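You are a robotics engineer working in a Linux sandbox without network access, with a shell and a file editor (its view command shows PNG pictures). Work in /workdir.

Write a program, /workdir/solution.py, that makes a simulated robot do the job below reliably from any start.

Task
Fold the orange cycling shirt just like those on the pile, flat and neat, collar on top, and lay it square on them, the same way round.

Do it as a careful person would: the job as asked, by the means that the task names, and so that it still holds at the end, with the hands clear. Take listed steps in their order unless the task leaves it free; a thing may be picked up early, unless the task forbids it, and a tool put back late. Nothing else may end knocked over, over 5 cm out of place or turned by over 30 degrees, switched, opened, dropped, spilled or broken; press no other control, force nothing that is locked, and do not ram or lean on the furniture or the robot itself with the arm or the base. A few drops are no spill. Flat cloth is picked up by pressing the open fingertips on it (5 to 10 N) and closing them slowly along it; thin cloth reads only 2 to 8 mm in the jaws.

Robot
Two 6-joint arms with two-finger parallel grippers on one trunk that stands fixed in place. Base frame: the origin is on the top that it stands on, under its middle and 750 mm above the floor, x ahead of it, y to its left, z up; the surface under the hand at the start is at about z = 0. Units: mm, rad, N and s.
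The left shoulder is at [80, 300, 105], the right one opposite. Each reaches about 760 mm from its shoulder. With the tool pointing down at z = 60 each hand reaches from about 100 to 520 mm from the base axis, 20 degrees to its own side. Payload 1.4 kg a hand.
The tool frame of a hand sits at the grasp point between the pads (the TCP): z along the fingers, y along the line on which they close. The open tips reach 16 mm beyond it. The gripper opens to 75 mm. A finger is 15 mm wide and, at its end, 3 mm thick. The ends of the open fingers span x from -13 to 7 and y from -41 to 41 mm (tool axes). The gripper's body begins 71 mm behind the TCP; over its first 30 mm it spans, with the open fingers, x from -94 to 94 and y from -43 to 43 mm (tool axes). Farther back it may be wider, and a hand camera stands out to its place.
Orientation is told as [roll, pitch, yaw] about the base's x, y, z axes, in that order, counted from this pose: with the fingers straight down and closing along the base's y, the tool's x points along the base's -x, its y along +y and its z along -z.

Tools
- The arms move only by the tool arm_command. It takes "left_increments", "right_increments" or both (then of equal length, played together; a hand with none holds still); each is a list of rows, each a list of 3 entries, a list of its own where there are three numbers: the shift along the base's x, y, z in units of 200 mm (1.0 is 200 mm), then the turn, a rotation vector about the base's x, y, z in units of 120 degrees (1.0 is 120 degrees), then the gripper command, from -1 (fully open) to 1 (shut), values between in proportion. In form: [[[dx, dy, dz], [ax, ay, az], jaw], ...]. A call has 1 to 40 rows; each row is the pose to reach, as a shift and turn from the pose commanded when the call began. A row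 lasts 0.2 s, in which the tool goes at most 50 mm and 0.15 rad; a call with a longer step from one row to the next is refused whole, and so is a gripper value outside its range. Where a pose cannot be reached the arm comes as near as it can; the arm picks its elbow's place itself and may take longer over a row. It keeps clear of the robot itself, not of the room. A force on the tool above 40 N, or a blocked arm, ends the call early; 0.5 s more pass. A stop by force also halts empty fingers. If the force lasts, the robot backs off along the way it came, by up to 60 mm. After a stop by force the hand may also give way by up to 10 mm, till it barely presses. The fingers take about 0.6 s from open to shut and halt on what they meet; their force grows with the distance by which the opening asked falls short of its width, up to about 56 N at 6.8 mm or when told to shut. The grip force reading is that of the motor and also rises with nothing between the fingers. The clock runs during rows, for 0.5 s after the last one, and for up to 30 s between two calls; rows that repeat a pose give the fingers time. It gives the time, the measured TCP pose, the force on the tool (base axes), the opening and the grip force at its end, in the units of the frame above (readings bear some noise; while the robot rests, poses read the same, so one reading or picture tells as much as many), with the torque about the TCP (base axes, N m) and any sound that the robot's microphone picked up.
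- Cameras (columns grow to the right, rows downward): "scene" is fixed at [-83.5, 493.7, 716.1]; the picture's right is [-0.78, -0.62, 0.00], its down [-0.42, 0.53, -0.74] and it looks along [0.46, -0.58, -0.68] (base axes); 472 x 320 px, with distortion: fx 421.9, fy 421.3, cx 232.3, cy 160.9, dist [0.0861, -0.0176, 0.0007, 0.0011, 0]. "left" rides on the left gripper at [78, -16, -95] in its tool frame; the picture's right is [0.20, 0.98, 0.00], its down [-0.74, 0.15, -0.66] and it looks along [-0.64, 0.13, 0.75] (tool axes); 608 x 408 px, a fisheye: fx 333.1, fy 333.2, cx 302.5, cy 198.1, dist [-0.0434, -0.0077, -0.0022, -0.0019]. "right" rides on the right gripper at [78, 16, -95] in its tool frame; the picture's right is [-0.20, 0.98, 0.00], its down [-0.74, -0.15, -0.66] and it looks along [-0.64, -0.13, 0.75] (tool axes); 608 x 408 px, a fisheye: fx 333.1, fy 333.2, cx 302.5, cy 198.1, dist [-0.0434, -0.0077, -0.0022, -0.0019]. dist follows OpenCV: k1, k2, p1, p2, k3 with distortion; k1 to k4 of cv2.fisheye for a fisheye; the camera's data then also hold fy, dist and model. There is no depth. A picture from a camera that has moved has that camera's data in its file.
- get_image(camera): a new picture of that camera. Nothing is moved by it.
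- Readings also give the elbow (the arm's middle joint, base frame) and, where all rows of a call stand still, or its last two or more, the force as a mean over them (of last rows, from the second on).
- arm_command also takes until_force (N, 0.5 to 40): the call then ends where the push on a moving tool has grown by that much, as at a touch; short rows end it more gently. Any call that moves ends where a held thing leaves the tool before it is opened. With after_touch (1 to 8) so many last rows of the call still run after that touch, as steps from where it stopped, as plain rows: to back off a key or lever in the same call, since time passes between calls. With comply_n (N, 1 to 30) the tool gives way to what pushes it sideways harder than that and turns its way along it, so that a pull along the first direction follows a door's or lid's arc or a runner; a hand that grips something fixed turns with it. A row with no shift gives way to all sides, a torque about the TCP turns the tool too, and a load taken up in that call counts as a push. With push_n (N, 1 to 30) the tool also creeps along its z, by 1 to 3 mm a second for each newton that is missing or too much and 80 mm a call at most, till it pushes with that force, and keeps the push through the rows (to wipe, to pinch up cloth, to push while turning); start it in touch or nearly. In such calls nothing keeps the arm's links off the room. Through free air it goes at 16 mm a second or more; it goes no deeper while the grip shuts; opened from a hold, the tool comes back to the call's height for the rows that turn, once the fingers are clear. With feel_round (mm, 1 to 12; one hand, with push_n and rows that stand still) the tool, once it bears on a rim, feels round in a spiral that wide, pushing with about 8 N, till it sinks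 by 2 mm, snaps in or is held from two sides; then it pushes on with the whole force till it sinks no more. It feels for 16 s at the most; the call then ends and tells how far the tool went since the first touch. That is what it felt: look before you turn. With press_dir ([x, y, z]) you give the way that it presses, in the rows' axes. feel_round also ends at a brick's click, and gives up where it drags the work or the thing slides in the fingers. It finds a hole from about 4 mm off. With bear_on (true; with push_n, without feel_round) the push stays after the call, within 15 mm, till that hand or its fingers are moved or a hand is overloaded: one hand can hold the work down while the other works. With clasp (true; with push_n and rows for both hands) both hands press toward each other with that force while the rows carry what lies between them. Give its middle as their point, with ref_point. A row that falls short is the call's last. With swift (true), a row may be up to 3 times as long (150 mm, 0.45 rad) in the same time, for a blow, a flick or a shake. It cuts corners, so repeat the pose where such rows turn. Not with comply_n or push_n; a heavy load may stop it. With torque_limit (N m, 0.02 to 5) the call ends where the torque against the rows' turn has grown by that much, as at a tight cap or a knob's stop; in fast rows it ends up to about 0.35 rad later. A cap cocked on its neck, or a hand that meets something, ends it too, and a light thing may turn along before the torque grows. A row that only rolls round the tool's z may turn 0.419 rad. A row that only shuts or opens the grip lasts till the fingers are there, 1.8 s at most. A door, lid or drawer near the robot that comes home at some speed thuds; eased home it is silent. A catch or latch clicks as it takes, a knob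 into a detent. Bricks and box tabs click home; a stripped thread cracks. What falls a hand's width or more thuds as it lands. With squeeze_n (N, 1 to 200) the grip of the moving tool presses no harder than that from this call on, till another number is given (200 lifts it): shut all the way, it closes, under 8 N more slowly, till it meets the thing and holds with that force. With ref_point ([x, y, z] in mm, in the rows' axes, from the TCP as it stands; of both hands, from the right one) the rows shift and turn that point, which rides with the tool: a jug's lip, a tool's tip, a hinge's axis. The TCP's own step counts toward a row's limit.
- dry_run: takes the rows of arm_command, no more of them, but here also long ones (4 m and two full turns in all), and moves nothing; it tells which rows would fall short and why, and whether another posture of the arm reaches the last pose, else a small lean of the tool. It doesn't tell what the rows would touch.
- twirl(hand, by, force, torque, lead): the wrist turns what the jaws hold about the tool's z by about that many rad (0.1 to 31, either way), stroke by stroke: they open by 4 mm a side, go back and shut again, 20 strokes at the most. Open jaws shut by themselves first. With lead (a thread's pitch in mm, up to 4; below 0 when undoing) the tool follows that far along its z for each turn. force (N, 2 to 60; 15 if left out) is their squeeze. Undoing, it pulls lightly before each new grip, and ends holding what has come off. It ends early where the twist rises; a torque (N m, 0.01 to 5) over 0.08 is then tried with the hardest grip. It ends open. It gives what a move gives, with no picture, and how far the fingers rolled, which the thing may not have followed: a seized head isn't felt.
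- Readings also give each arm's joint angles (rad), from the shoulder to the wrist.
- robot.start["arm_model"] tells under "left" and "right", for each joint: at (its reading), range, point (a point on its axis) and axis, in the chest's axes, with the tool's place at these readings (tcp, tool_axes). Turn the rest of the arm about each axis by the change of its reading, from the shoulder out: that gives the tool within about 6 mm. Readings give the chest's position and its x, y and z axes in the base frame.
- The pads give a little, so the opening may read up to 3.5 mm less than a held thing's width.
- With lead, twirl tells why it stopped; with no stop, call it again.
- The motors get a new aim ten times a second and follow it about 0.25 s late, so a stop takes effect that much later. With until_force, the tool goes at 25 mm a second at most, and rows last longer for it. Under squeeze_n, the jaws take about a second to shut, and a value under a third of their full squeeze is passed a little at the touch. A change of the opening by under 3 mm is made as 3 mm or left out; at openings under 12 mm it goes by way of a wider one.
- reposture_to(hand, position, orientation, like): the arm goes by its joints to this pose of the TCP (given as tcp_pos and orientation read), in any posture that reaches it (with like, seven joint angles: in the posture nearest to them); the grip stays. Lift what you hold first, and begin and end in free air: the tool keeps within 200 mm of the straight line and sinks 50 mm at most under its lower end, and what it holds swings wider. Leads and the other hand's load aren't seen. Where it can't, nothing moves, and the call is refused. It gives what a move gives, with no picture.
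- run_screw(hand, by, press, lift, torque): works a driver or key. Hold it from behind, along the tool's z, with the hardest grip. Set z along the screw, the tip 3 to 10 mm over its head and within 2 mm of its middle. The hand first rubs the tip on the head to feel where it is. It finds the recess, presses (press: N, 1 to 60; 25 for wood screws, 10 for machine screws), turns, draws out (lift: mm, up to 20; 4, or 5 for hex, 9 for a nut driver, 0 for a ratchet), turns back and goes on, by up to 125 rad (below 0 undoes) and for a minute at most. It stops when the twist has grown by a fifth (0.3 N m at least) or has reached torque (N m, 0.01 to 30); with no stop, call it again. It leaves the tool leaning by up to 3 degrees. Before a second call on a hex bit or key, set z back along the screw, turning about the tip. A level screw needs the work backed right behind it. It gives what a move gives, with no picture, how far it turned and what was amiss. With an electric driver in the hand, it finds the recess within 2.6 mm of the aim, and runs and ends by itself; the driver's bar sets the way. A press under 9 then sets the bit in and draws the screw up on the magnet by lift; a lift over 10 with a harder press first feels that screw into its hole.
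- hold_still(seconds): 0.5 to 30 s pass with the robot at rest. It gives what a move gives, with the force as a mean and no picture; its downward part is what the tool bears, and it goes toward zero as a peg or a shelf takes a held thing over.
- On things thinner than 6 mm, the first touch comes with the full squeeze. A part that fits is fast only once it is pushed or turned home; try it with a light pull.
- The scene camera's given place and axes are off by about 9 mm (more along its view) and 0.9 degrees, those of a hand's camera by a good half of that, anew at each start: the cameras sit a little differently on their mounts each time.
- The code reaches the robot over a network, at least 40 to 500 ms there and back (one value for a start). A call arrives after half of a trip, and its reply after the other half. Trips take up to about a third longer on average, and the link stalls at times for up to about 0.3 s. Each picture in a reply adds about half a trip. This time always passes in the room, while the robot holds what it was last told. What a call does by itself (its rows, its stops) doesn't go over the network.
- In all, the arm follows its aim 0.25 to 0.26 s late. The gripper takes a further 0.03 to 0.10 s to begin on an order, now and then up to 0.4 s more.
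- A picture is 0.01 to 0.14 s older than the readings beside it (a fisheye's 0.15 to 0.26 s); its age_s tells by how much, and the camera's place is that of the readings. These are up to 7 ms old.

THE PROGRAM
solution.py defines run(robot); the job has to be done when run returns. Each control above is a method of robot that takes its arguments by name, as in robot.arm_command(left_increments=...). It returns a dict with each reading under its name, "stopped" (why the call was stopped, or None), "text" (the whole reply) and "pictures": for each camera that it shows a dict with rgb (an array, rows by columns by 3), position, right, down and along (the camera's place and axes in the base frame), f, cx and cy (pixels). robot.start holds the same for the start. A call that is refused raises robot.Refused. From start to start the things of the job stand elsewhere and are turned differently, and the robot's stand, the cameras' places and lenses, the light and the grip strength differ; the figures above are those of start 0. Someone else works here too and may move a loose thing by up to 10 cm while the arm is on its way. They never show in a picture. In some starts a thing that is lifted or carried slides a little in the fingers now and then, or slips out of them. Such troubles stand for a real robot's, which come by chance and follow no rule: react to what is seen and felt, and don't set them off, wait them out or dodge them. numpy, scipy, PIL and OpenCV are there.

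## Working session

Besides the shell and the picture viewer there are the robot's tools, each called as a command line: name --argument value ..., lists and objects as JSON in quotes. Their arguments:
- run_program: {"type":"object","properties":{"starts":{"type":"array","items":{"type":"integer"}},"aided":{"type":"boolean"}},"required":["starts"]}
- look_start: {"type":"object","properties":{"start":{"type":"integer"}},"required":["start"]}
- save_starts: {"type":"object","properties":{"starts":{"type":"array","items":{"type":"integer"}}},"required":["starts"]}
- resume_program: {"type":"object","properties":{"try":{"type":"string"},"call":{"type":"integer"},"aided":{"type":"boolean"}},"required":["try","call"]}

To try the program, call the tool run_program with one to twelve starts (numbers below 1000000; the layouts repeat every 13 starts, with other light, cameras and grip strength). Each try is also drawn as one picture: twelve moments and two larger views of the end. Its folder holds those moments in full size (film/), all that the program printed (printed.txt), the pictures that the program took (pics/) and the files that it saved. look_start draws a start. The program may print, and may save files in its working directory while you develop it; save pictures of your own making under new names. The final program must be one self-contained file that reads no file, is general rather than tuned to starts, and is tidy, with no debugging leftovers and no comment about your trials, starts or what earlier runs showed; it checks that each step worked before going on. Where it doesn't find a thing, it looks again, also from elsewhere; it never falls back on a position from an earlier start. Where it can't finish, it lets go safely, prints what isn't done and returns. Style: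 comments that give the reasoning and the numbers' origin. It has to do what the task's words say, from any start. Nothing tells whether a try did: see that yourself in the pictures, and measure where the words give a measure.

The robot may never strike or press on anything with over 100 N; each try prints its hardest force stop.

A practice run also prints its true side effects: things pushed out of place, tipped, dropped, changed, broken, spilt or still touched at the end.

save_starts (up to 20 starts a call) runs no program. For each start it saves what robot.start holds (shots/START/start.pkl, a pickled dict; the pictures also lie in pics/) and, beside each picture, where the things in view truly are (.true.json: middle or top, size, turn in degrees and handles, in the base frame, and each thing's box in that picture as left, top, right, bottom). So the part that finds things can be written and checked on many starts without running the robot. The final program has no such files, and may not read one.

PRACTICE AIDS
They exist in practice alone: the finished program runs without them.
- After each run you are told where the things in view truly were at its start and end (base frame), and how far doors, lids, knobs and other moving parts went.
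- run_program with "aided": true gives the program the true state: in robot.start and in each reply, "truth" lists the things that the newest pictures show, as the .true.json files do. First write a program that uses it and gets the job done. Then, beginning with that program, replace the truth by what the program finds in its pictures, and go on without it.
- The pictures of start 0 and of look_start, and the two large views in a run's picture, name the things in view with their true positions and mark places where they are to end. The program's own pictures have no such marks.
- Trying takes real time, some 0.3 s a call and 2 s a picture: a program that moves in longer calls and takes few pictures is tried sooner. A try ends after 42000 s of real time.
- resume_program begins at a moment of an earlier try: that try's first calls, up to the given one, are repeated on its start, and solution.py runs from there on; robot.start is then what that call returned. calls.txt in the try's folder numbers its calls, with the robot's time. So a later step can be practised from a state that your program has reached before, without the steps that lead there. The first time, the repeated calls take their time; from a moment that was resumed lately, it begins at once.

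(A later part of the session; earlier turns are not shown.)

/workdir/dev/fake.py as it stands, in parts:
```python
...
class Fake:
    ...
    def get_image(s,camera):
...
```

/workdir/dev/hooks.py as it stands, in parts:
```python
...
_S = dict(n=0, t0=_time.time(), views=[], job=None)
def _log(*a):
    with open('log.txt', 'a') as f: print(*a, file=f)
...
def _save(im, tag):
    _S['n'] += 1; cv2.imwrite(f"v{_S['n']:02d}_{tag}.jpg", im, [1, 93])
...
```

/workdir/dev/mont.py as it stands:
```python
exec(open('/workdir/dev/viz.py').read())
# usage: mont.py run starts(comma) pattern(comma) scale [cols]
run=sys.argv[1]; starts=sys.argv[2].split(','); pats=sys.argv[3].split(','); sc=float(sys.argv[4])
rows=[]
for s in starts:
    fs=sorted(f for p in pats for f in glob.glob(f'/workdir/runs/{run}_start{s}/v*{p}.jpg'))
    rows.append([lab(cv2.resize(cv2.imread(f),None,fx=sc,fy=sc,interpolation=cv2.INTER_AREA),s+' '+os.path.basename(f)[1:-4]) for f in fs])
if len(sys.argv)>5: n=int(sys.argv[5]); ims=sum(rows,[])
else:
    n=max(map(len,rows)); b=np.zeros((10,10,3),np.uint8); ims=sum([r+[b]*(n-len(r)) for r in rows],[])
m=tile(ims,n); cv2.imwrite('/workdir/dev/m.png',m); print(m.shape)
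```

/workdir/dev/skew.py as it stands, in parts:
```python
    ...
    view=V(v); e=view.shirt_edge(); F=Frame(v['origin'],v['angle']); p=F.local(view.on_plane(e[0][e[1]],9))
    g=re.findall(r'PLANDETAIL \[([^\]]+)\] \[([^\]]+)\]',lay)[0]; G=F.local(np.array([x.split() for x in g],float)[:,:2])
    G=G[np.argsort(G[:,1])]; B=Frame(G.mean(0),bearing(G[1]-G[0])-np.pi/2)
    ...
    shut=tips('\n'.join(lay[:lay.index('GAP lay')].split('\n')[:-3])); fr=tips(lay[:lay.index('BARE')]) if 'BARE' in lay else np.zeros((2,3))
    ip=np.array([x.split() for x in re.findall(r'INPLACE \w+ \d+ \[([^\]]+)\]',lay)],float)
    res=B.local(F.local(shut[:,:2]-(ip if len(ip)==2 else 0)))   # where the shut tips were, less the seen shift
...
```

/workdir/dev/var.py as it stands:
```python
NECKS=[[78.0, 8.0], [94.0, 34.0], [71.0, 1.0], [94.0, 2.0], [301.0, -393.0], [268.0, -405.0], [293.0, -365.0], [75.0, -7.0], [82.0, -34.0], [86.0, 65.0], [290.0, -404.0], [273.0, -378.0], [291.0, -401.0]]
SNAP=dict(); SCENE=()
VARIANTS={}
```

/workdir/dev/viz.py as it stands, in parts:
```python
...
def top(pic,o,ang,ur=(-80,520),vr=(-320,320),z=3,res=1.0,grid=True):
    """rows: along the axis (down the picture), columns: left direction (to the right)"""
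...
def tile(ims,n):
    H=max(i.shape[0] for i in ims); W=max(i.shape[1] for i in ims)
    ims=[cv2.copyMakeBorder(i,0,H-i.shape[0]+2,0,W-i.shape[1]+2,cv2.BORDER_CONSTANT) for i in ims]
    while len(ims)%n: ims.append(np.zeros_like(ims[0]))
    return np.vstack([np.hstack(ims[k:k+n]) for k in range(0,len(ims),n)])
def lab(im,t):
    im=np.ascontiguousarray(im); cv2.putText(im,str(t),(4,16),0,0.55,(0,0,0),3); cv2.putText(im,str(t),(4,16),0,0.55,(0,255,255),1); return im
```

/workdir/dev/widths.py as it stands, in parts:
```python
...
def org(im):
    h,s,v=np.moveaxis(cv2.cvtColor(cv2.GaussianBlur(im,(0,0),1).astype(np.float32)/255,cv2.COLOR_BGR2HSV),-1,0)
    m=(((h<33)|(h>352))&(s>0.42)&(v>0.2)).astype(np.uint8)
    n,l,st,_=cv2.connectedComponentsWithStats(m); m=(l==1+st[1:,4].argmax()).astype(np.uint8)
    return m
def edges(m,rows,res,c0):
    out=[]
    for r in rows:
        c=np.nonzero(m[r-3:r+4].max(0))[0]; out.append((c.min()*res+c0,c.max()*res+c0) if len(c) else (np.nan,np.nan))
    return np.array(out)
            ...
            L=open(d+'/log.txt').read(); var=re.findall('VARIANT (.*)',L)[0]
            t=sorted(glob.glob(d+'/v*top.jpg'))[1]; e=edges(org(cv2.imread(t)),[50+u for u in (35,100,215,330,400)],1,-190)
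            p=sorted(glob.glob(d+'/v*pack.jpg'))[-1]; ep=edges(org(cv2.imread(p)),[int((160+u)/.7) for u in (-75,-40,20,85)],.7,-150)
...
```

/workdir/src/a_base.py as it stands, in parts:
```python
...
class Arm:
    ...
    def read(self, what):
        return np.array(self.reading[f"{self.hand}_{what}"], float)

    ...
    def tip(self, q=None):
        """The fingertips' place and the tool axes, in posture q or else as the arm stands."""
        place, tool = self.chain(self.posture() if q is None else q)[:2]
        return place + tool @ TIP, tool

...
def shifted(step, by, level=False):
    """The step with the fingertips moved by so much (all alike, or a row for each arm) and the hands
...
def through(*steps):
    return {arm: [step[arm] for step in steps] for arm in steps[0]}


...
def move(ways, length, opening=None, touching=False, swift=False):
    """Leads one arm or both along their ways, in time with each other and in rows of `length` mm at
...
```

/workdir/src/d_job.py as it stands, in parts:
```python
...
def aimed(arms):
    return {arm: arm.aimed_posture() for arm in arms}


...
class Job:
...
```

View /workdir/dev/m.png

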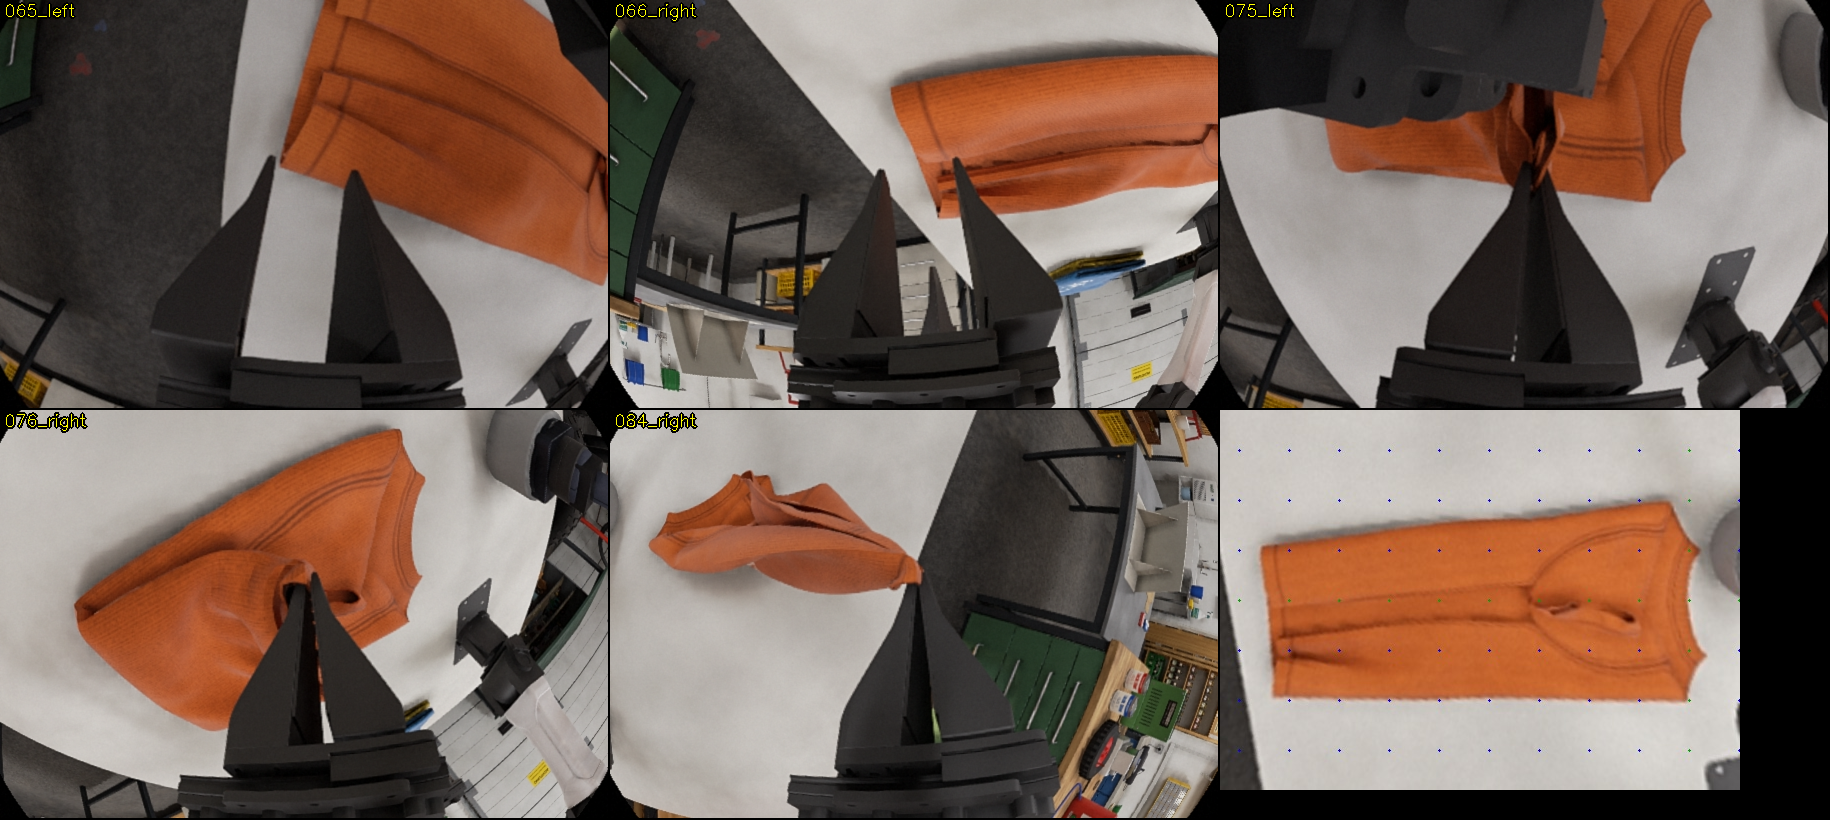

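```bash
cd /workdir; awk '/== fold_in_half/{c++} c>=1' runs/035_start109/log.txt | grep -v '^  File\|^    \|^Trace\|PLANDETAIL\| sw  $' | cut -c1-150 | head -120; python3 dev/mont.py 035 109 top,pack,final 0.75 5
```

```text
== fold_in_half
STRIP [ 153.56 -314.95] 36.61 [411.81   8.8 ] 0.04 62.0 110
PLAN lr 12.5
 t=122.5 l n=2 tip [439. -15.  63.] err [-1. -1.  6.] lean 14 hd 39 F [0.7 0.6 0.9] gap 30.0 q [ 0.7  0.9  0.7  1.3  1.5 -0.2]   
 t=122.5 r n=2 tip [ 520. -111.   66.] err [ 3. -0.  8.] lean 10 hd -3 F [-0.2  0.3  1.5] gap 30.0 q [0.3 0.8 0.9 1.4 1.4 1.9]   
INPLACE left 84 [-0.61 -3.12] 1.43
INPLACE right 83 [-5.33 -2.03] 0.86
 t=125.1 l n=1 tip [441. -18.  39.] err [ 1. -3.  5.] lean 13 hd 39 F [ 2.8 -2.8  1.5] gap 30.0 q [ 0.7  0.9  0.7  1.3  1.5 -0.2]   
 t=125.1 r n=1 tip [ 509. -115.   27.] err [ 0. -2. -7.] lean 8 hd -2 F [7.3 1.4 0.8] gap 30.0 q [0.3 0.8 1.  1.3 1.4 1.9]   
 t=127.1 l n=5 tip [441. -17.   6.] err [-0. -2.  6.] lean 11 hd 39 F [ 0.4 -0.3  0.7] gap 30.0 q [ 0.7  1.   0.8  1.2  1.5 -0.2]   
 t=127.1 r n=5 tip [ 512. -114.   12.] err [ 2. -1. 13.] lean 8 hd -2 F [4.7 0.1 6.6] gap 30.0 q [0.3 0.8 1.1 1.2 1.4 1.9]   
 t=131.5 l n=17 tip [433. -18.  -2.] err [  6. -13.  28.] lean 10 hd 39 F [ 1.1 -1.1  7.9] gap 3.1 q [ 0.7  1.   0.9  1.2  1.5 -0.2]   
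 t=131.5 r n=17 tip [ 507. -115.   10.] err [15. 12. 38.] lean 5 hd -3 F [ 3.2  0.7 11.6] gap 1.6 q [0.3 0.8 1.1 1.2 1.5 1.9]   
 t=133.4 l n=5 tip [437. -17.  18.] err [-3. -1. -8.] lean 10 hd 39 F [-1.4  0.8 -1.9] gap 3.1 q [ 0.7  1.   0.8  1.2  1.5 -0.2]   
 t=133.4 r n=5 tip [ 506. -114.   16.] err [ -3.  -1. -10.] lean 7 hd -2 F [-0.4 -0.1 -2.6] gap 1.6 q [0.3 0.8 1.1 1.2 1.5 1.9]   
GAP fold_in_half 3.1 1.6
 t=135.8 l n=7 tip [530.  40.  23.] err [-5. -3.  2.] lean 19 hd 36 F [-2.4  1.3 -0.8] gap 3.1 q [ 0.5  1.   0.7  1.1  1.6 -0.4]   
 t=135.8 r n=7 tip [603. -55.  26.] err [-1. -2.  4.] lean 20 hd -4 F [0.8 1.  0.5] gap 0.0 q [0.3 1.  0.7 1.1 1.5 2. ]   
STOPPED None 2
 t=138.2 l n=7 tip [444. -16.  12.] err [ 4. -1. -2.] lean 11 hd 39 F [ 7.2 -5.5  1. ] gap 3.1 q [ 0.7  1.   0.8  1.2  1.5 -0.2]   
 t=138.2 r n=7 tip [ 513. -112.   14.] err [4. 1. 0.] lean 7 hd -2 F [7.2 1.9 0.7] gap 0.0 q [0.3 0.8 1.1 1.2 1.5 1.9]   
 t=139.3 l n=1 tip [444. -16.  12.] err [ 4. -0. -2.] lean 11 hd 39 F [ 3.6 -2.5  0.9] gap 3.1 q [ 0.7  1.   0.8  1.2  1.5 -0.2]   
 t=139.3 r n=1 tip [ 514. -112.   14.] err [ 4.  1. -1.] lean 7 hd -2 F [3.7 1.7 2.3] gap 0.0 q [0.3 0.8 1.1 1.2 1.5 1.9]   
 t=141.5 l n=4 tip [439. -14.  20.] err [-1.  2. -8.] lean 11 hd 39 F [-3.8  3.  -1.8] gap 30.0 q [ 0.7  0.9  0.8  1.2  1.5 -0.2]   
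 t=141.5 r n=4 tip [ 509. -113.   21.] err [-0. -1. -7.] lean 7 hd -2 F [ 4.1  1.  -0.3] gap 30.0 q [0.3 0.8 1.1 1.2 1.5 1.9]   
 t=143.3 l n=4 tip [432.  -6. 114.] err [ 1. -2. -6.] lean 18 hd 39 F [ 1.1 -1.5 -0.3] gap 30.0 q [ 0.7  0.8  0.8  1.3  1.5 -0.2]   
 t=143.3 r n=4 tip [ 519. -125.  111.] err [ 1. -0. -8.] lean 12 hd -2 F [4.1 1.3 1.3] gap 30.0 q [0.2 0.7 1.  1.3 1.4 1.8]   
FAILED fold_in_half
WATCH right [ 223. -232.] 32.3
== fold_in_half
STRIP [ 221.96 -231.2 ] 32.36 [412.25  37.57] 0.17 62.0 10
PLAN lr 18.7
 t=155.1 l n=2 tip [448.  15.  62.] err [-2.  1.  5.] lean 12 hd 42 F [-0.8  0.8 -0.7] gap 30.0 q [ 0.6  0.9  0.8  1.3  1.5 -0.2]   
 t=155.1 r n=2 tip [531. -81.  62.] err [2. 0. 5.] lean 11 hd -5 F [4.1 0.5 2. ] gap 30.0 q [0.3 0.9 0.7 1.4 1.4 2. ]   
INPLACE left 105 [-4.58 -4.15] 0.88
INPLACE right 87 [-10.76  -6.54] 2.07
 t=157.6 l n=1 tip [447.  12.  39.] err [0. 2. 5.] lean 11 hd 42 F [-3.2  2.8 -0.3] gap 30.0 q [ 0.6  0.9  0.8  1.2  1.5 -0.2]   
 t=157.6 r n=1 tip [518. -89.  26.] err [ 1. -1. -8.] lean 8 hd -5 F [9.6 2.8 0.2] gap 30.0 q [0.3 0.9 0.9 1.3 1.4 2. ]   
 t=159.6 l n=5 tip [449.   9.   7.] err [2. 0. 7.] lean 11 hd 42 F [ 0.2 -0.7  1. ] gap 30.0 q [ 0.6  0.9  0.9  1.1  1.5 -0.2]   
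 t=159.6 r n=5 tip [520. -88.  12.] err [ 4.  1. 13.] lean 8 hd -5 F [4.9 1.  4.9] gap 30.0 q [0.3 0.9 1.  1.2 1.4 2. ]   
 t=164.0 l n=17 tip [441.  11.  -5.] err [ 8. -8. 23.] lean 9 hd 42 F [-4.   1.9  6.4] gap 2.3 q [ 0.6  0.9  1.   1.1  1.5 -0.2]   
 t=164.0 r n=17 tip [514. -91.  10.] err [15. 14. 41.] lean 6 hd -4 F [-1.5 -0.3 10.3] gap 3.9 q [0.3 0.9 1.  1.3 1.5 2. ]   
 t=166.1 l n=5 tip [444.  10.  18.] err [-1.  0. -8.] lean 9 hd 42 F [ 3.7 -2.9 -0.2] gap 2.3 q [ 0.6  0.9  0.9  1.2  1.5 -0.2]   
 t=166.1 r n=5 tip [515. -88.  17.] err [-1.  0. -9.] lean 7 hd -4 F [-1.3  0.  -1.1] gap 3.5 q [0.3 0.9 1.  1.3 1.4 2. ]   
GAP fold_in_half 2.3 3.5
 t=167.6 l n=3 tip [474.  -1.  24.] err [-2. -1.  2.] lean 14 hd 33 F [-6.2  5.1 -1. ] gap 2.3 q [ 0.7  1.   0.7  1.2  1.6 -0.4]   
 t=167.6 r n=3 tip [ 534. -105.   23.] err [-1.  0.  2.] lean 16 hd -9 F [-5.8 -1.2 -0.5] gap 3.5 q [0.2 0.9 0.9 1.3 1.3 2. ]   
 t=171.3 l n=14 tip [ 266. -130.   82.] err [-0. -2.  4.] lean 21 hd 30 F [ 0.6 -0.5  1.2] gap 2.3 q [1.2 0.8 0.9 1.2 1.9 0.1]   
 t=171.3 r n=14 tip [ 336. -231.   75.] err [ 2.  3. -3.] lean 18 hd 63 F [ 0.6 -0.3  0.2] gap 3.5 q [0.1 0.4 1.5 1.5 1.4 0.6]   
TRAILED [162, 84] 208 [-9.9  -2.58 -0.01 -1.7  -2.86 -0.53  1.84]
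APART 10.08 3
APART 21.72 2
APART 25.79 1
 t=175.2 l n=7 tip [ 210. -171.   22.] err [2. 2. 4.] lean 12 hd 32 F [-2.   5.8 -1.5] gap 2.3 q [1.3 0.9 0.8 1.2 1.6 0.2]   
 t=175.2 r n=7 tip [ 275. -272.   20.] err [3. 2. 2.] lean 10 hd 91 F [2.7 1.6 1.5] gap 3.5 q [0.1 0.2 2.  1.1 1.5 0.1]   
 t=177.3 l n=5 tip [ 175. -192.   28.] err [ 1.  2. -4.] lean 14 hd 32 F [ 1.3 -0.5 -0.9] gap 18.3 q [1.3 0.9 0.8 1.2 1.6 0.3]   
 t=177.3 r n=5 tip [ 236. -293.   29.] err [-2.  1. -3.] lean 13 hd 91 F [-1.9  0.7 -1.3] gap 17.9 q [ 0.   0.1  2.1  1.2  1.5 -0. ]   
 t=179.1 l n=4 tip [ 170. -183.  114.] err [ 3. -2. -5.] lean 20 hd 32 F [ 1.6 -3.7  1.9] gap 18.3 q [1.3 0.8 0.7 1.3 1.6 0.3]   
 t=179.1 r n=4 tip [ 245. -305.  116.] err [-1.  3. -4.] lean 7 hd 91 F [-2.3  0.1 -2.2] gap 17.9 q [-0.  -0.   1.9  1.4  1.6 -0. ]   
NOTCH 3.01 -0.53
PACKET right [ 292. -186.] 31.4 213.0 180.0
PILE [281. 105.] 48.6 222.0 178.0 42.0
LAYSTRAIN [44.41]
GOAL [440 -90] 25.0 30.47
== slide
PLAN r 0.0
 t=198.8 r n=2 tip [ 293. -184.   65.] err [1. 3. 3.] lean 1 hd -149 F [-0.9 -0.4  2.1] gap 73.7 q [ 0.6 -0.   2.   1.1  1.6 -1.5]   
 t=201.1 r n=7 tip [ 294. -184.   14.] err [ 2.  2. 12.] lean 1 hd -149 F [-2.   1.2  9.6] gap 73.7 q [ 0.6  0.   2.2  0.9  1.6 -1.5]   
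 t=208.6 r n=32 tip [429. -80.  16.] err [-2. 19. 27.] lean 2 hd 27 F [0.7 1.9 8.5] gap 73.7 q [0.4 0.7 1.3 1.2 1.5 1.5]   
 t=209.8 r n=2 tip [440. -88.  16.] err [-2. 20. 27.] lean 2 hd 25 F [-3.9  0.7  7.1] gap 73.7 q [0.4 0.7 1.3 1.2 1.5 1.5]   
 t=212.0 r n=6 tip [440. -88. 120.] err [-0.  1. -6.] lean 5 hd 25 F [-3.1 -1.2 -2.9] gap 73.7 q [0.4 0.6 1.  1.5 1.5 1.5]   
NOTCH 2.81 4.48
PACKET right [449. -78.] 209.5 214.0 180.0
PILE [280. 105.] 48.7 222.0 178.0 42.0
LAYSTRAIN [44.72]
NOTCH 4.36 0.56
PACKET left [449. -77.] 210.1 213.0 178.0
== lay
PLAN lr 14.0
 t=230.7 l n=2 tip [329. -76.  64.] err [-3. -1.  7.] lean 25 hd 36 F [ 1.1 -2.   1.6] gap 44.1 q [ 1.   0.5  1.4  0.8  1.7 -0. ]   
 t=230.7 r n=2 tip [ 405. -179.   62.] err [ 1. -1.  6.] lean 17 hd 33 F [ 0.5 -0.6  0.9] gap 44.1 q [0.1 0.4 1.6 1.2 1.3 1.1]   
INPLACE left 60 [ 1.01 -2.92] 1.14
INPLACE right 111 [-2.39 -2.79] 1.0
 t=233.3 l n=1 tip [332. -77.  41.] err [-4. -0.  6.] lean 25 hd 36 F [-0.2 -0.2  0.6] gap 44.1 q [ 1.   0.5  1.5  0.7  1.7 -0. ]   
 t=233.3 r n=1 tip [ 401. -178.   38.] err [-0.  0.  4.] lean 19 hd 33 F [0.1 1.2 0.9] gap 44.1 q [0.1 0.5 1.6 1.1 1.2 1.1]   
 t=235.3 l n=5 tip [335. -79.   9.] err [-1. -2.  7.] lean 24 hd 36 F [-0.2  0.   2.9] gap 44.1 q [ 1.   0.6  1.5  0.7  1.7 -0. ]   
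 t=235.3 r n=5 tip [ 406. -176.   12.] err [ 4.  2. 11.] lean 20 hd 32 F [0.4 0.2 4.4] gap 44.1 q [0.1 0.5 1.7 1.  1.2 1.1]   
 t=239.9 l n=18 tip [334. -69.   3.] err [ 21. -20.  31.] lean 23 hd 36 F [ 1.  -0.9  9.5] gap 8.2 q [ 1.   0.6  1.5  0.7  1.7 -0. ]   
 t=239.9 r n=18 tip [ 409. -175.   12.] err [13. 18. 29.] lean 20 hd 32 F [ 1.8  1.4 10. ] gap 9.0 q [0.1 0.5 1.7 1.  1.2 1.1]   
 t=241.8 l n=5 tip [334. -73.  17.] err [-2.  3. -9.] lean 23 hd 36 F [ 0.4 -1.3 -1. ] gap 7.8 q [ 1.   0.6  1.5  0.7  1.7 -0. ]   
 t=241.8 r n=5 tip [ 400. -175.   22.] err [-1.  3. -3.] lean 20 hd 32 F [ 3.7  0.  -1.7] gap 8.2 q [0.1 0.5 1.7 1.  1.2 1.1]   
GAP lay 7.8 8.2
 t=244.8 l n=10 tip [376. -48. 242.] err [-1. -5. -7.] lean 40 hd 35 F [-0.9  0.9 -3.7] gap 7.8 q [ 0.8  0.3  1.   1.1  1.6 -0.1]   
 t=244.8 r n=10 tip [ 446. -144.  244.] err [-0.  5. -7.] lean 50 hd 34 F [3.5 0.6 1.8] gap 7.8 q [-0.   0.5  1.   1.5  0.7  0.8]   
 t=248.6 l n=15 tip [125.  29. 253.] err [ 2. -6.  2.] lean 37 hd 47 F [ 1.5 -2.8  2.1] gap 7.4 q [ 1.5 -0.3  1.6  1.3  1.9  0.6]   
 t=248.6 r n=15 tip [217. -50. 251.] err [-1.  1.  0.] lean 44 hd 50 F [-1.1  0.1 -1.7] gap 7.8 q [ 0.5 -0.   1.6  1.5  0.8  1.1]   
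BARE [16.02  8.35]
 t=255.9 l n=26 tip [284. 202.  55.] err [-0. -3.  1.] lean 22 hd 46 F [ 0.  -1.4  2. ] gap 7.4 q [ 0.5 -0.3  2.3  0.8  1.6 -0.3]   
 t=255.9 r n=26 tip [368. 111.  68.] err [-7. -3. 15.] lean 25 hd 45 F [-7.1 -6.5  1.6] gap 7.8 q [0.7 0.9 0.8 1.3 1.2 1.5]   
 t=258.2 l n=5 tip [301. 226.  64.] err [-4. -2. -3.] lean 22 hd 46 F [ 2.3 -0.8  0. ] gap 34.3 q [ 0.4 -0.3  2.3  0.8  1.6 -0.4]   
 t=258.2 r n=5 tip [391. 134.  68.] err [-5. -4.  0.] lean 27 hd 45 F [-5.3 -4.6 -1.4] gap 33.5 q [0.7 1.  0.7 1.2 1.2 1.5]   
 t=259.6 l n=2 tip [292. 239. 117.] err [-2. -1. -2.] lean 20 hd 46 F [-1.4 -0.4 -2.6] gap 34.3 q [ 0.4 -0.3  2.1  1.   1.6 -0.4]   
 t=259.6 r n=2 tip [406. 127. 112.] err [-2.  2. -8.] lean 30 hd 44 F [-3.8 -2.7 -1.9] gap 33.5 q [0.7 0.9 0.7 1.2 1.2 1.5]   
NOTCH 9.13 176.12
PACKET left [288. 106.] 224.6 220.0 188.0
<run_path>.Trouble: the shirt lies on the pile the wrong way round

real 3983
(784, 1620, 3)
```

View /workdir/dev/m.png

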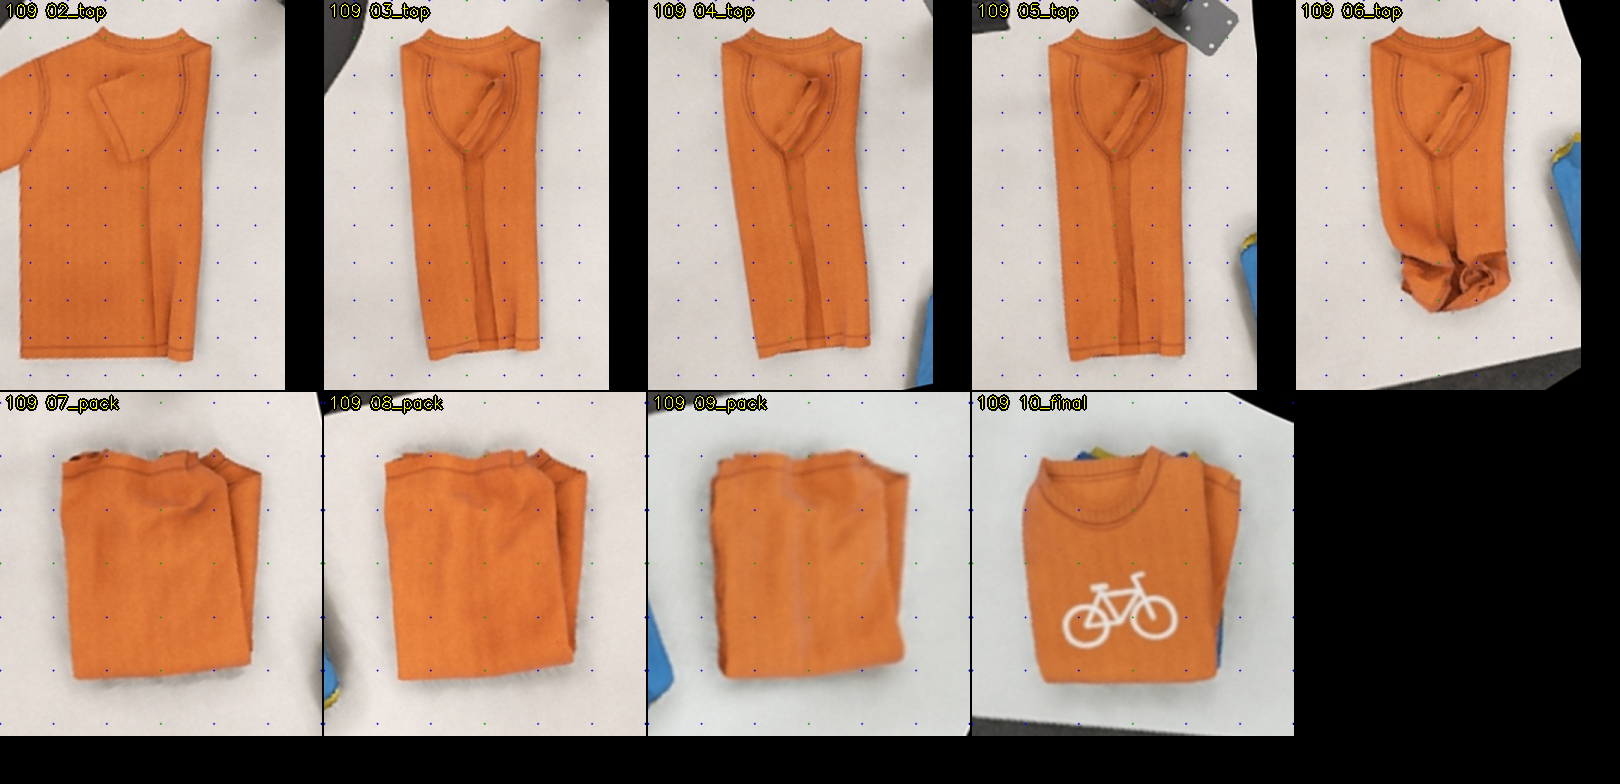

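save_starts --starts '[111,109]'

```text
shots/111: start.pkl, pics/000_scene.true.json, pics/000_right.true.json, pics/000_left.true.json
shots/109: start.pkl, pics/000_scene.true.json, pics/000_right.true.json, pics/000_left.true.json
```

```bash
cd /workdir; cat > dev/hems.py <<'EOF'
import glob,re,sys,numpy as np
rows=[]
for r in sys.argv[1].split(','):
  for d in sorted(glob.glob(f'/workdir/runs/{r}_start*'),key=lambda d:int(d.split('start')[1])%13):
    L=open(d+'/log.txt').read(); s=int(d.split('start')[1]); out=f'{r} {s:3d} L{s%13:2d} '
    for name,sec in re.findall(r'^== (\w+)\n(.*?)(?=^== |\Z)',L,re.M|re.S):
        if name not in('fold_sleeve','fold_in_half','lay'): continue
        m=re.findall(r'([lr]) n=(?:1[5-9]|2\d) tip \[\s*\S+\s+\S+\s+(\S+?)\s*\] err \[[^\]]+\] lean (\d+) hd \S+ F \[[^\]]+\] gap (\S+)',sec)
        m=m[:1 if name=='fold_sleeve' else 2]
        out+='| '+name[-4:]+' '+' '.join(f'{h}{float(z):3.0f} g{float(g):.1f}' for h,z,l,g in m)+(' X' if 'FAILED' in sec else '')+' '
        if name=='fold_in_half':
            g=re.findall(r't=\S+ ([lr]) .* gap (\S+)',sec[:sec.index('TRAILED')] if 'TRAILED' in sec else sec)[-2:]; out+='-> '+' '.join(x[1] for x in g)+' '
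    print(out)
EOF
python3 dev/hems.py 023,030,031,035
```

```text
023  65 L 0 | eeve l -3 g3.0 | eeve r  3 g3.0 | half l  2 g3.0 r  4 g3.9 -> 3.0 3.5 | lay l  7 g8.3 r  6 g8.5 
023  66 L 1 | eeve l  5 g3.8 | eeve l  9 g3.2 | half l  5 g3.1 r  4 g2.5 -> 3.0 2.3 | lay l 16 g6.5 r  8 g6.5 | lay l 50 g6.2 r 49 g5.3 
023  67 L 2 | eeve l  4 g2.7 | eeve l  8 g3.1 | half l  6 g3.1 r  6 g5.4 -> 2.7 4.8 | lay l 13 g6.8 r  8 g4.8 | lay l 47 g5.4 r 53 g3.4 
023  68 L 3 | eeve l  6 g2.9 | eeve r  3 g2.9 | half l  5 g2.9 r  6 g3.4 -> 2.9 3.1 | lay l 13 g6.5 r  5 g6.2 
023  69 L 4 | eeve r  3 g3.0 | eeve r  2 g3.0 | half l  7 g3.4 r  3 g1.9 -> 3.0 1.5 | lay l 11 g6.5 r  6 g6.5 
023  70 L 5 | eeve r  3 g3.7 | eeve r  3 g2.9 | half l  7 g3.1 r  5 g4.0 -> 3.0 3.4 | lay l 15 g6.2 r  9 g6.2 | lay l 48 g6.1 r 52 g5.5 
023  71 L 6 | eeve r  4 g3.2 | eeve r  5 g3.1 | half l  3 g3.2 r  6 g3.7 -> 3.1 3.2 | lay l 10 g8.2 r 10 g5.4 
023  72 L 7 | eeve l  6 g3.0 | eeve r  3 g3.6 | half l  8 g2.4 r  5 g3.3 -> 2.4 3.0 | lay l 17 g6.6 r  6 g6.3 
023  73 L 8 | eeve l -2 g2.8 | eeve r -0 g3.0 | half l -2 g3.2 r  1 g5.0 -> 3.2 4.6 | lay l  1 g5.0 r  4 g4.0 
023  74 L 9 | eeve l  1 g3.1 | eeve l  3 g2.7 | half l -1 g2.7 r  7 g2.3 -> 2.3 2.3 | lay l 10 g7.4 r  9 g7.0 | lay  X 
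023  75 L10 | eeve r -3 g3.2 | eeve r -6 g3.1 | half l  5 g2.9 r -4 g3.1 -> 2.7 2.6 | lay l  9 g7.7 r  3 g6.6 
023  64 L12 | eeve r  3 g2.6 | eeve r  2 g2.9 | half l -3 g3.1 r  5 g1.9 -> 2.9 1.9 | lay l  3 g7.2 r  7 g6.5 
030  78 L 0 | eeve l  2 g3.2 | eeve r  2 g2.8 | half l  8 g2.8 r  4 g3.6 -> 2.8 3.2 | lay l 14 g6.0 r  6 g7.2 
030  79 L 1 | eeve l  0 g2.9 | eeve l  4 g2.9 | half l  6 g5.5 r  5 g4.0 X -> 30.1 0.0 | half l  2 g4.0 r  3 g1.3 X -> 30.4 0.0 | half l  2 g2.9 r  5 g1.5 X -> 29.5 0.0 | half l  1 g3.4 r  4 g1.6 -> 3.4 1.6 | lay l  8 g6.6 r  9 g6.5 
030  80 L 2 | eeve l  5 g3.6 | eeve l 12 g3.0 | half l  9 g3.6 r -2 g4.5 -> 3.6 4.2 | lay l 11 g6.9 r  3 g6.3 
030  81 L 3 | eeve l  4 g3.6 | eeve r  0 g3.1 | half l  2 g3.4 r  3 g2.9 -> 3.4 2.9 | lay l 13 g7.7 r  7 g5.8 
030  82 L 4 | eeve r  5 g3.4 | eeve r  5 g2.9 | half l  4 g3.4 r  7 g2.9 -> 3.2 2.5 | lay l 10 g7.4 r  8 g6.1 
030  83 L 5 | eeve r  2 g3.0 | eeve r -0 g3.2 | half l  7 g3.0 r  2 g3.4 -> 3.0 2.9 | lay l 16 g5.6 r  8 g6.5 
030  84 L 6 | eeve r -0 g2.9 | eeve r  2 g3.2 | half l  6 g2.2 r -0 g1.8 -> 2.2 1.8 | lay l 13 g6.8 r  6 g6.5 
030  86 L 8 | eeve l  4 g3.6 | eeve r  6 g3.8 | half l 10 g2.9 r 10 g3.6 -> 2.7 3.2 | lay l 14 g6.3 r 12 g5.6 
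030  87 L 9 | eeve l  2 g2.9 | eeve l  5 g3.1 | half l  1 g3.6 r  3 g1.7 -> 3.4 1.7 | lay l 12 g6.7 r  8 g6.0 
030  88 L10 | eeve r -0 g3.6 | eeve r -4 g3.2 | half l 18 g2.4 r -1 g2.4 -> 2.4 2.4 | lay l 24 g6.4 r  4 g5.6 
030  76 L11 | eeve r  5 g3.8 | eeve r  6 g3.1 | half l -3 g3.8 r  8 g3.4 -> 3.6 2.9 | lay l  6 g7.0 r  8 g7.2 
030  77 L12 | eeve r  5 g3.0 | eeve r  6 g3.0 | half l  1 g3.2 r  9 g3.9 -> 3.1 2.9 | lay l  8 g6.4 r  9 g7.4 
031  91 L 0 | eeve l  0 g3.9 | eeve l  4 g3.1 | half l  2 g3.1 r  2 g2.9 -> 2.9 2.9 | lay l  5 g6.0 r  3 g8.6 
031  92 L 1 | eeve l  8 g3.8 | eeve l 14 g4.2 | half l  9 g2.7 r 11 g0.0 X -> 30.0 0.0 | half l 10 g2.7 r 10 g1.9 -> 2.7 1.9 | lay l 19 g7.2 r 12 g6.1 
031  93 L 2 | eeve l  7 g3.2 | eeve l 14 g3.2 | half l 11 g3.2 r -3 g2.9 -> 2.9 2.6 | lay l 19 g8.7 r  3 g5.8 
031  94 L 3 | eeve l  3 g3.4 | eeve l  4 g2.9 | half l -1 g2.7 r -0 g1.5 X -> 30.4 0.0 | half l  0 g3.2 r -2 g1.9 -> 3.0 1.7 | lay l  8 g5.9 r  4 g5.1 
031  95 L 4 | eeve r -0 g3.1 | eeve r -3 g3.1 | half l  5 g3.7 r -2 g3.1 -> 3.2 2.9 | lay l  7 g5.1 r  0 g5.4 
031  96 L 5 | eeve r  4 g3.7 | eeve r  5 g2.9 | half l -1 g3.1 r  7 g1.1 X -> 30.1 0.0 | half l -2 g2.9 r  5 g2.0 -> 2.6 1.8 | lay l  5 g6.6 r 10 g6.6 
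031  97 L 6 | eeve r  3 g3.1 | eeve r  4 g2.9 | half l  3 g3.1 r  4 g2.4 -> 2.9 2.2 | lay l 12 g6.3 r  9 g6.2 
031  98 L 7 | eeve l  7 g3.6 | eeve l 11 g3.0 | half l  8 g3.6 r  4 g3.0 -> 3.2 2.8 | lay l 16 g6.8 r  4 g6.8 
031  99 L 8 | eeve l  5 g3.3 | eeve r  8 g3.0 | half l  6 g2.6 r 11 g3.3 -> 2.6 3.3 | lay l 14 g6.7 r 12 g7.0 
031 101 L10 | eeve r  7 g3.1 | eeve r  6 g3.1 | half l -2 g3.6 r 10 g1.9 -> 3.6 1.5 | lay l -2 g0.0 r 11 g5.4 X | lay l -1 g0.0 r 10 g5.8 X | lay l -1 g0.0 r 10 g6.3 X | lay l -1 g0.0 r 10 g6.1 X 
031  89 L11 | eeve r  2 g3.1 | eeve r  1 g3.2 | half l -3 g4.4 r  4 g1.5 X -> 30.3 0.0 | half l -3 g3.9 r  4 g2.0 -> 3.7 1.9 | lay l  6 g6.6 r  6 g7.5 
031  90 L12 | eeve r  1 g4.0 | eeve r -0 g3.7 | half l  0 g3.1 r  2 g1.9 -> 3.1 1.9 | lay l  5 g5.3 r  5 g5.9 
035 104 L 0 | eeve l -1 g3.5 | eeve r  7 g3.5 | half l  2 g3.9 r  9 g3.1 -> 3.5 2.7 | lay l  8 g6.2 r 13 g7.0 
035 105 L 1 | eeve l  6 g3.2 | eeve l 10 g3.0 | half l  5 g2.8 r -2 g2.0 -> 2.6 1.8 | lay l 15 g7.6 r  7 g7.2 
035 106 L 2 | eeve l  5 g3.1 | eeve l 12 g3.9 | half l  6 g1.2 r  6 g3.1 X -> 30.0 0.0 | half l  5 g4.7 r  6 g4.3 -> 3.5 3.9 | lay l 10 g7.0 r  9 g8.2 
035 107 L 3 | eeve l  3 g3.2 | eeve r  9 g2.9 | half l  4 g3.6 r 19 g2.0 -> 3.4 2.0 | lay l 16 g7.2 r 15 g7.3 
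035 108 L 4 | eeve r  4 g2.8 | eeve r  3 g3.1 | half l  1 g2.1 r  4 g3.1 -> 2.1 2.8 | lay l  8 g6.3 r  9 g6.6 
035 109 L 5 | eeve r  7 g3.1 | eeve r  8 g3.1 | half l -2 g3.1 r 10 g1.6 X -> 30.0 0.0 | half l -5 g2.3 r 10 g3.9 -> 2.3 3.5 | lay l  3 g8.2 r 12 g9.0 
035 110 L 6 | eeve r  0 g3.1 | eeve r -1 g3.1 | half l -1 g2.2 r -0 g2.9 -> 2.2 2.9 | lay l  8 g7.0 r  3 g7.2 
035 111 L 7 | eeve l -0 g2.9 | eeve r  8 g3.2 | half l -2 g4.0 r 13 g2.2 -> 3.6 2.2 
035 113 L 9 | eeve l  1 g2.9 | eeve l  3 g2.9 | half l  3 g3.4 r  5 g1.3 X -> 30.4 0.0 | half l  3 g3.6 r  7 g2.6 -> 3.4 2.6 | lay l  9 g7.3 r  7 g7.0 
035 114 L10 | eeve r  6 g2.9 | eeve r  4 g2.9 | half l  8 g3.5 r  7 g2.6 -> 3.2 2.3 | lay l 11 g6.1 r 11 g7.2 
035 102 L11 | eeve r  5 g2.8 | eeve r  6 g3.2 | half l  6 g2.4 r  7 g2.0 -> 2.4 1.6 | lay l 13 g7.6 r  8 g7.6 
035 103 L12 | eeve r  6 g3.1 | eeve r  8 g3.1 | half l  0 g2.7 r  9 g2.0 -> 2.7 1.7 | lay l  9 g6.8 r 10 g6.8 
```

```bash
cd /workdir; cat > dev/hems2.py <<'EOF'
exec(open('/workdir/dev/widths.py').read().split('for r in sys')[0])
rows=[]; ims=[]
for r in sys.argv[1].split(','):
  for d in sorted(glob.glob(f'/workdir/runs/{r}_start*'),key=lambda d:int(d.split('start')[1])%13):
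    L=open(d+'/log.txt').read(); s=int(d.split('start')[1]); i=L.index('== fold_in_half'); n=len(re.findall('WATCH',L[:i]))
    im=cv2.imread(sorted(glob.glob(d+'/v*top.jpg'))[n-1]); e=edges(org(im),[50+405],1,-190)[0]
    sec=L[i:]; m=re.findall(r'([lr]) n=(?:1[5-9]|2\d) tip \[\s*(\S+)\s+(\S+)\s+(\S+?)\s*\] err \[[^\]]+\] lean (\d+) hd (\S+) F \[([^\]]+)\] gap (\S+)',sec)[:2]
    P=[float(x) for x in re.findall(r'(-?\d+)/\s*(-?\d+) cam\s*(\S+)\s+(-?\d+)/\s*(-?\d+) cam\s*(\S+)',sec)[0]]
    st=re.findall(r'STRIP \[.*?\] (\S+) \[([^\]]+)\] (\S+) (\S+)',sec)[0]; a=np.radians(float(st[0]))+float(st[2]); U=np.array([np.cos(a),np.sin(a)]); Vv=np.array([-U[1],U[0]])
    G=np.array([x.split() for x in re.findall(r'PLANDETAIL \[([^\]]+)\] \[([^\]]+)\]',sec)[0]],float)[:,:2]
    ip=np.array([x.split() for x in re.findall(r'INPLACE \w+ \d+ \[([^\]]+)\]',sec)[:2]],float)
    T=np.array([x[1:3] for x in m],float)-G-ip
    row=[float(m[0][-1]),float(m[1][-1]),e[1]-e[0],float(st[3]),P[0],P[3],P[5],*(T@U),*(T@Vv),(float(m[1][5])-np.degrees(a)+90)%180-90,float(m[1][6].split()[2])]
    rows.append(row); c=int((e[0]+e[1])/2+190); ims.append((row[1],lab(im[380:510,c-100:c+100].copy(),f'{s} l{row[0]} r{row[1]}')))
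R=np.array(rows); np.set_printoptions(precision=2,suppress=True,linewidth=170)
print('gapL gapR width half leanL leanR cam duL duR dvL dvR askewR FzR'); print(np.corrcoef(R.T)[:2]); print(R.mean(0)); print(R.std(0))
print(R[np.argsort(R[:,1])][:16])
cv2.imwrite('/workdir/dev/m.png',tile([i for _,i in sorted(ims,key=lambda x:x[0])],8))
EOF
python3 dev/hems2.py 023,030,031,035
```

```text
gapL gapR width half leanL leanR cam duL duR dvL dvR askewR FzR
[[ 1.    0.08  0.11 -0.09  0.17  0.09 -0.05  0.02  0.09  0.01 -0.05  0.02 -0.44]
 [ 0.08  1.    0.26  0.12 -0.16  0.13  0.29  0.05 -0.14 -0.15 -0.11  0.27 -0.06]]
[  3.12   2.75 156.1   63.78 -14.67   9.98   0.23  -5.89  -5.98   2.06  -0.09 -22.89   9.3 ]
[ 0.65  1.03 11.44  3.14  3.26  6.84  0.83  2.26  2.32  2.49  3.94 17.77  1.99]
[[  2.7    0.   147.    62.   -16.    16.    -0.9   -5.46  -8.    -1.04   0.03 -17.02   7.7 ]
 [  3.1    1.1  153.    62.   -15.     1.     0.8   -5.9   -4.8    4.36   6.71 -41.    10.1 ]
 [  3.4    1.3  156.    62.   -19.    18.    -0.9   -7.63  -8.51   3.52  -2.35 -11.12   9.6 ]
 [  2.7    1.5  145.    62.   -16.    17.    -0.9   -7.48 -10.28   6.86  -8.63 -20.57   9.5 ]
 [  4.4    1.5  151.    62.   -14.     3.     0.8   -4.42  -4.36   3.89   1.64 -38.09   8.2 ]
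 [  3.1    1.6  155.    62.    -9.     6.     0.8   -5.53  -5.65   3.33   2.03 -41.9   11.6 ]
 [  3.6    1.7  176.    70.6  -12.    16.    -0.9   -8.43  -7.55   1.72  -2.85 -12.96   7.8 ]
 [  2.2    1.8  182.    73.62 -13.     5.     0.7   -1.53   0.08   0.83  -1.43 -39.79   8.7 ]
 [  3.6    1.9  154.    62.   -12.     2.     0.7   -6.68  -3.06   2.11   4.6  -39.77   6.5 ]
 [  3.4    1.9  152.    62.   -12.     6.     0.7   -3.91  -6.18  -1.03   2.79 -46.34  10.  ]
 [  3.1    1.9  150.    62.   -13.     6.     0.8   -5.42  -5.38   4.31  -1.18 -37.89  10.3 ]
 [  3.1    1.9  153.    62.   -13.     8.     0.7   -4.42  -6.49   5.27   2.38 -40.52  11.1 ]
 [  2.8    2.   131.    62.    -5.    17.    -1.    -8.94  -7.84  -2.23  -6.98  -1.22   8.  ]
 [  3.6    2.   152.    62.   -16.    18.    -0.9   -8.7   -3.86   2.04  -3.54  -9.05  12.7 ]
 [  2.4    2.   146.    62.   -14.     3.     0.8   -4.84   1.06  -0.64  14.13 -36.12  10.7 ]
 [  2.7    2.   132.    62.   -17.     3.     0.7   -6.12  -3.74   3.79   0.1  -44.09   8.4 ]]
```

View /workdir/dev/m.png

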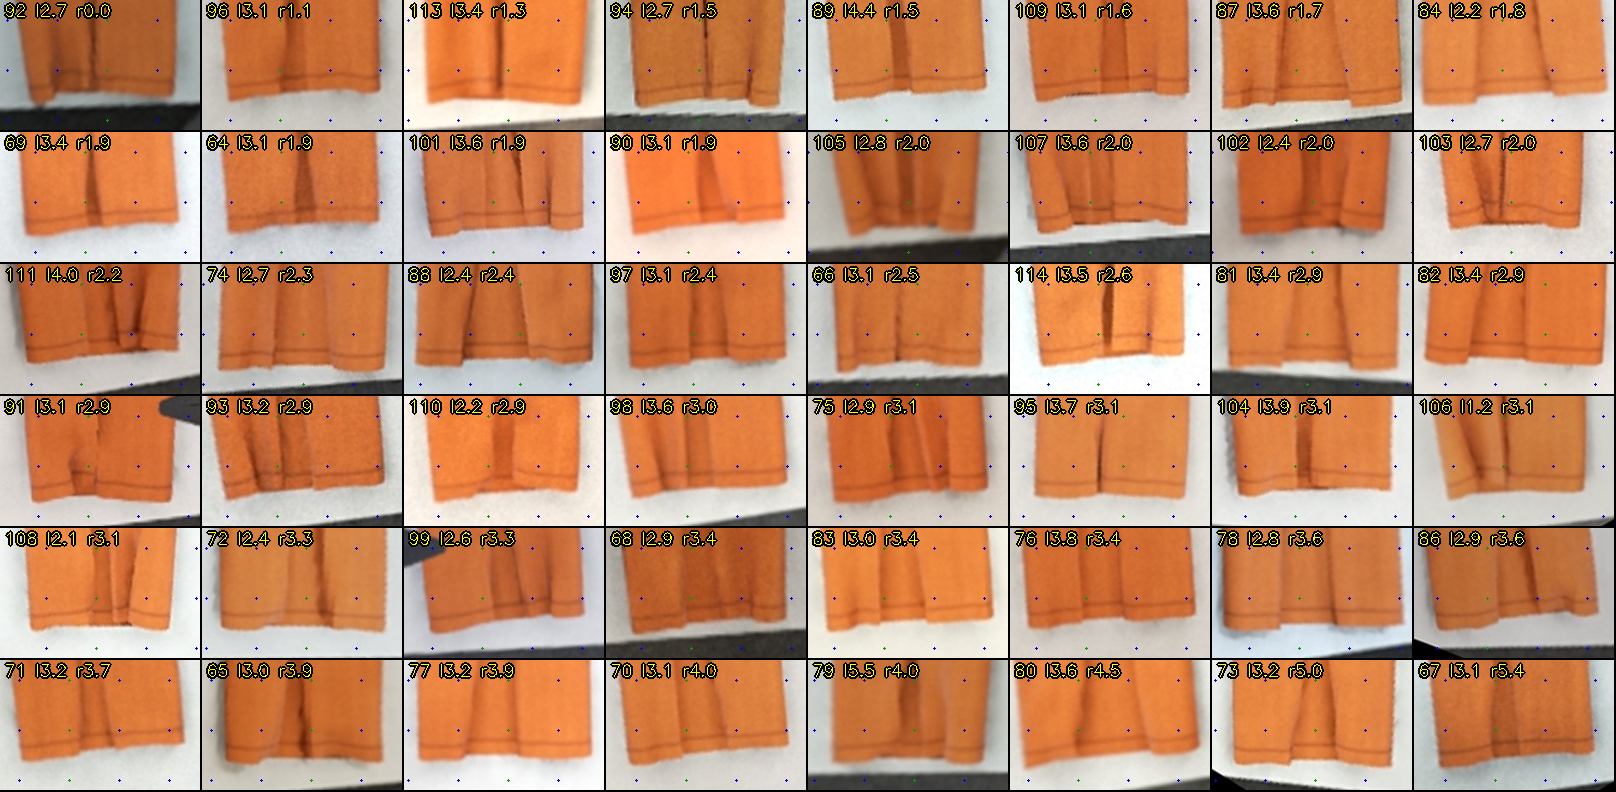

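```bash
cd /workdir; cat > dev/mklab2.py <<'EOF'
"""usage: mklab2.py run_folder start time : arms' state just after the call that ended at that time"""
import pickle,re,sys,base64,zlib,numpy as np
d='/workdir/runs/'+sys.argv[1]; start=pickle.load(open(f'/workdir/shots/{sys.argv[2]}/start.pkl','rb')); T=float(sys.argv[3])
L=open(d+'/log.txt').read(); rows=re.findall(r'^ t=(\S+) ([lr]) .* gap (\S+)',L,re.M); n=sum(float(r[0])<=T+.01 for r in rows)
moves=pickle.load(open(d+'/moves.pkl','rb'))[:n]
offs=[np.radians([float(x) for x in m.split(',')]) for m in re.findall(r'array\(\[(.*?)\]\)',re.findall(r'^CAL.*',L,re.M)[-1])]
start={k:v for k,v in start.items() if k!='truth'}; start['pictures']={h:{k:v for k,v in p.items() if k!='rgb'} for h,p in start['pictures'].items()}
st={}
for hand,off in zip(('left','right'),offs):
    gap=float([r for r in rows[:n] if r[1]==hand[0]][-1][2])
    st[hand]=dict(offsets=off,aim=[m for m in moves if m['hand']==hand][-1]['aim'],opening=gap if gap>9 else 0)
blob=base64.b64encode(zlib.compress(pickle.dumps(dict(start=start,arms=st)))).decode()
open('/workdir/dev/state_x.py','w').write(f'STATE={blob!r}\n'); print({h:(s['aim'][0].round(),s['opening']) for h,s in st.items()})
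EOF
cat > dev/lab2.py <<'EOF'

import base64 as _b, zlib as _z
class _Proxy:
    def __init__(s, robot, start): s._r, s.start = robot, start
    def __getattr__(s, k): return getattr(s._r, k)
def pic(tag, cam='right'):
    _save(_S['job'].robot.get_image(camera=cam)['pictures'][cam]['rgb'][:, :, ::-1], tag + cam[0].upper())
def run(robot):
    try:
        st = _pickle.loads(_z.decompress(_b.b64decode(STATE)))
        job = Job(_Proxy(robot, st['start'])); job.stage = 'lab'
        for arm in job.arms: arm.__dict__.update(st['arms'][arm.hand], reading=robot.start)
        trial(job)
    except Exception: _log(_tb.format_exc()); print(_tb.format_exc()[-300:])
EOF
cat > lab2.sh <<'EOF'
cat src/a_base.py src/b_see.py src/c_pile.py src/d_job.py dev/hooks.py dev/var.py dev/state_x.py dev/lab2.py dev/trial.py > solution.py; python3 -m py_compile solution.py
EOF
cat > dev/trial.py <<'EOF'
def trial(job):
    arms = job.arms; low = aimed(arms); pic('low')
    high = shifted(low, [0, 0, 40])
    move(through(high), 20, 18); pic('high')
    move(through(high, high), 20, 0); _log('GAPS', [a.read('finger_gap') for a in arms]); pic('shut')
    move(through(low, low), 20, [18, 50]); pic('wide')
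    back = shifted(low, [-45 * a.tip(q)[1][:, 2] for a, q in low.items()])
    move(through(back), 20, 50); pic('back')
    move(through(back, back, back), 20, 0); _log('GAPS', [a.read('finger_gap') for a in arms]); pic('shut')
EOF
python3 dev/mklab2.py 035_start111 111 102.3; sh lab2.sh
```

```text
{'left': (array([155.,  93.,  57.]), 18.4), 'right': (array([136., -27.,  39.]), 17.6)}
```

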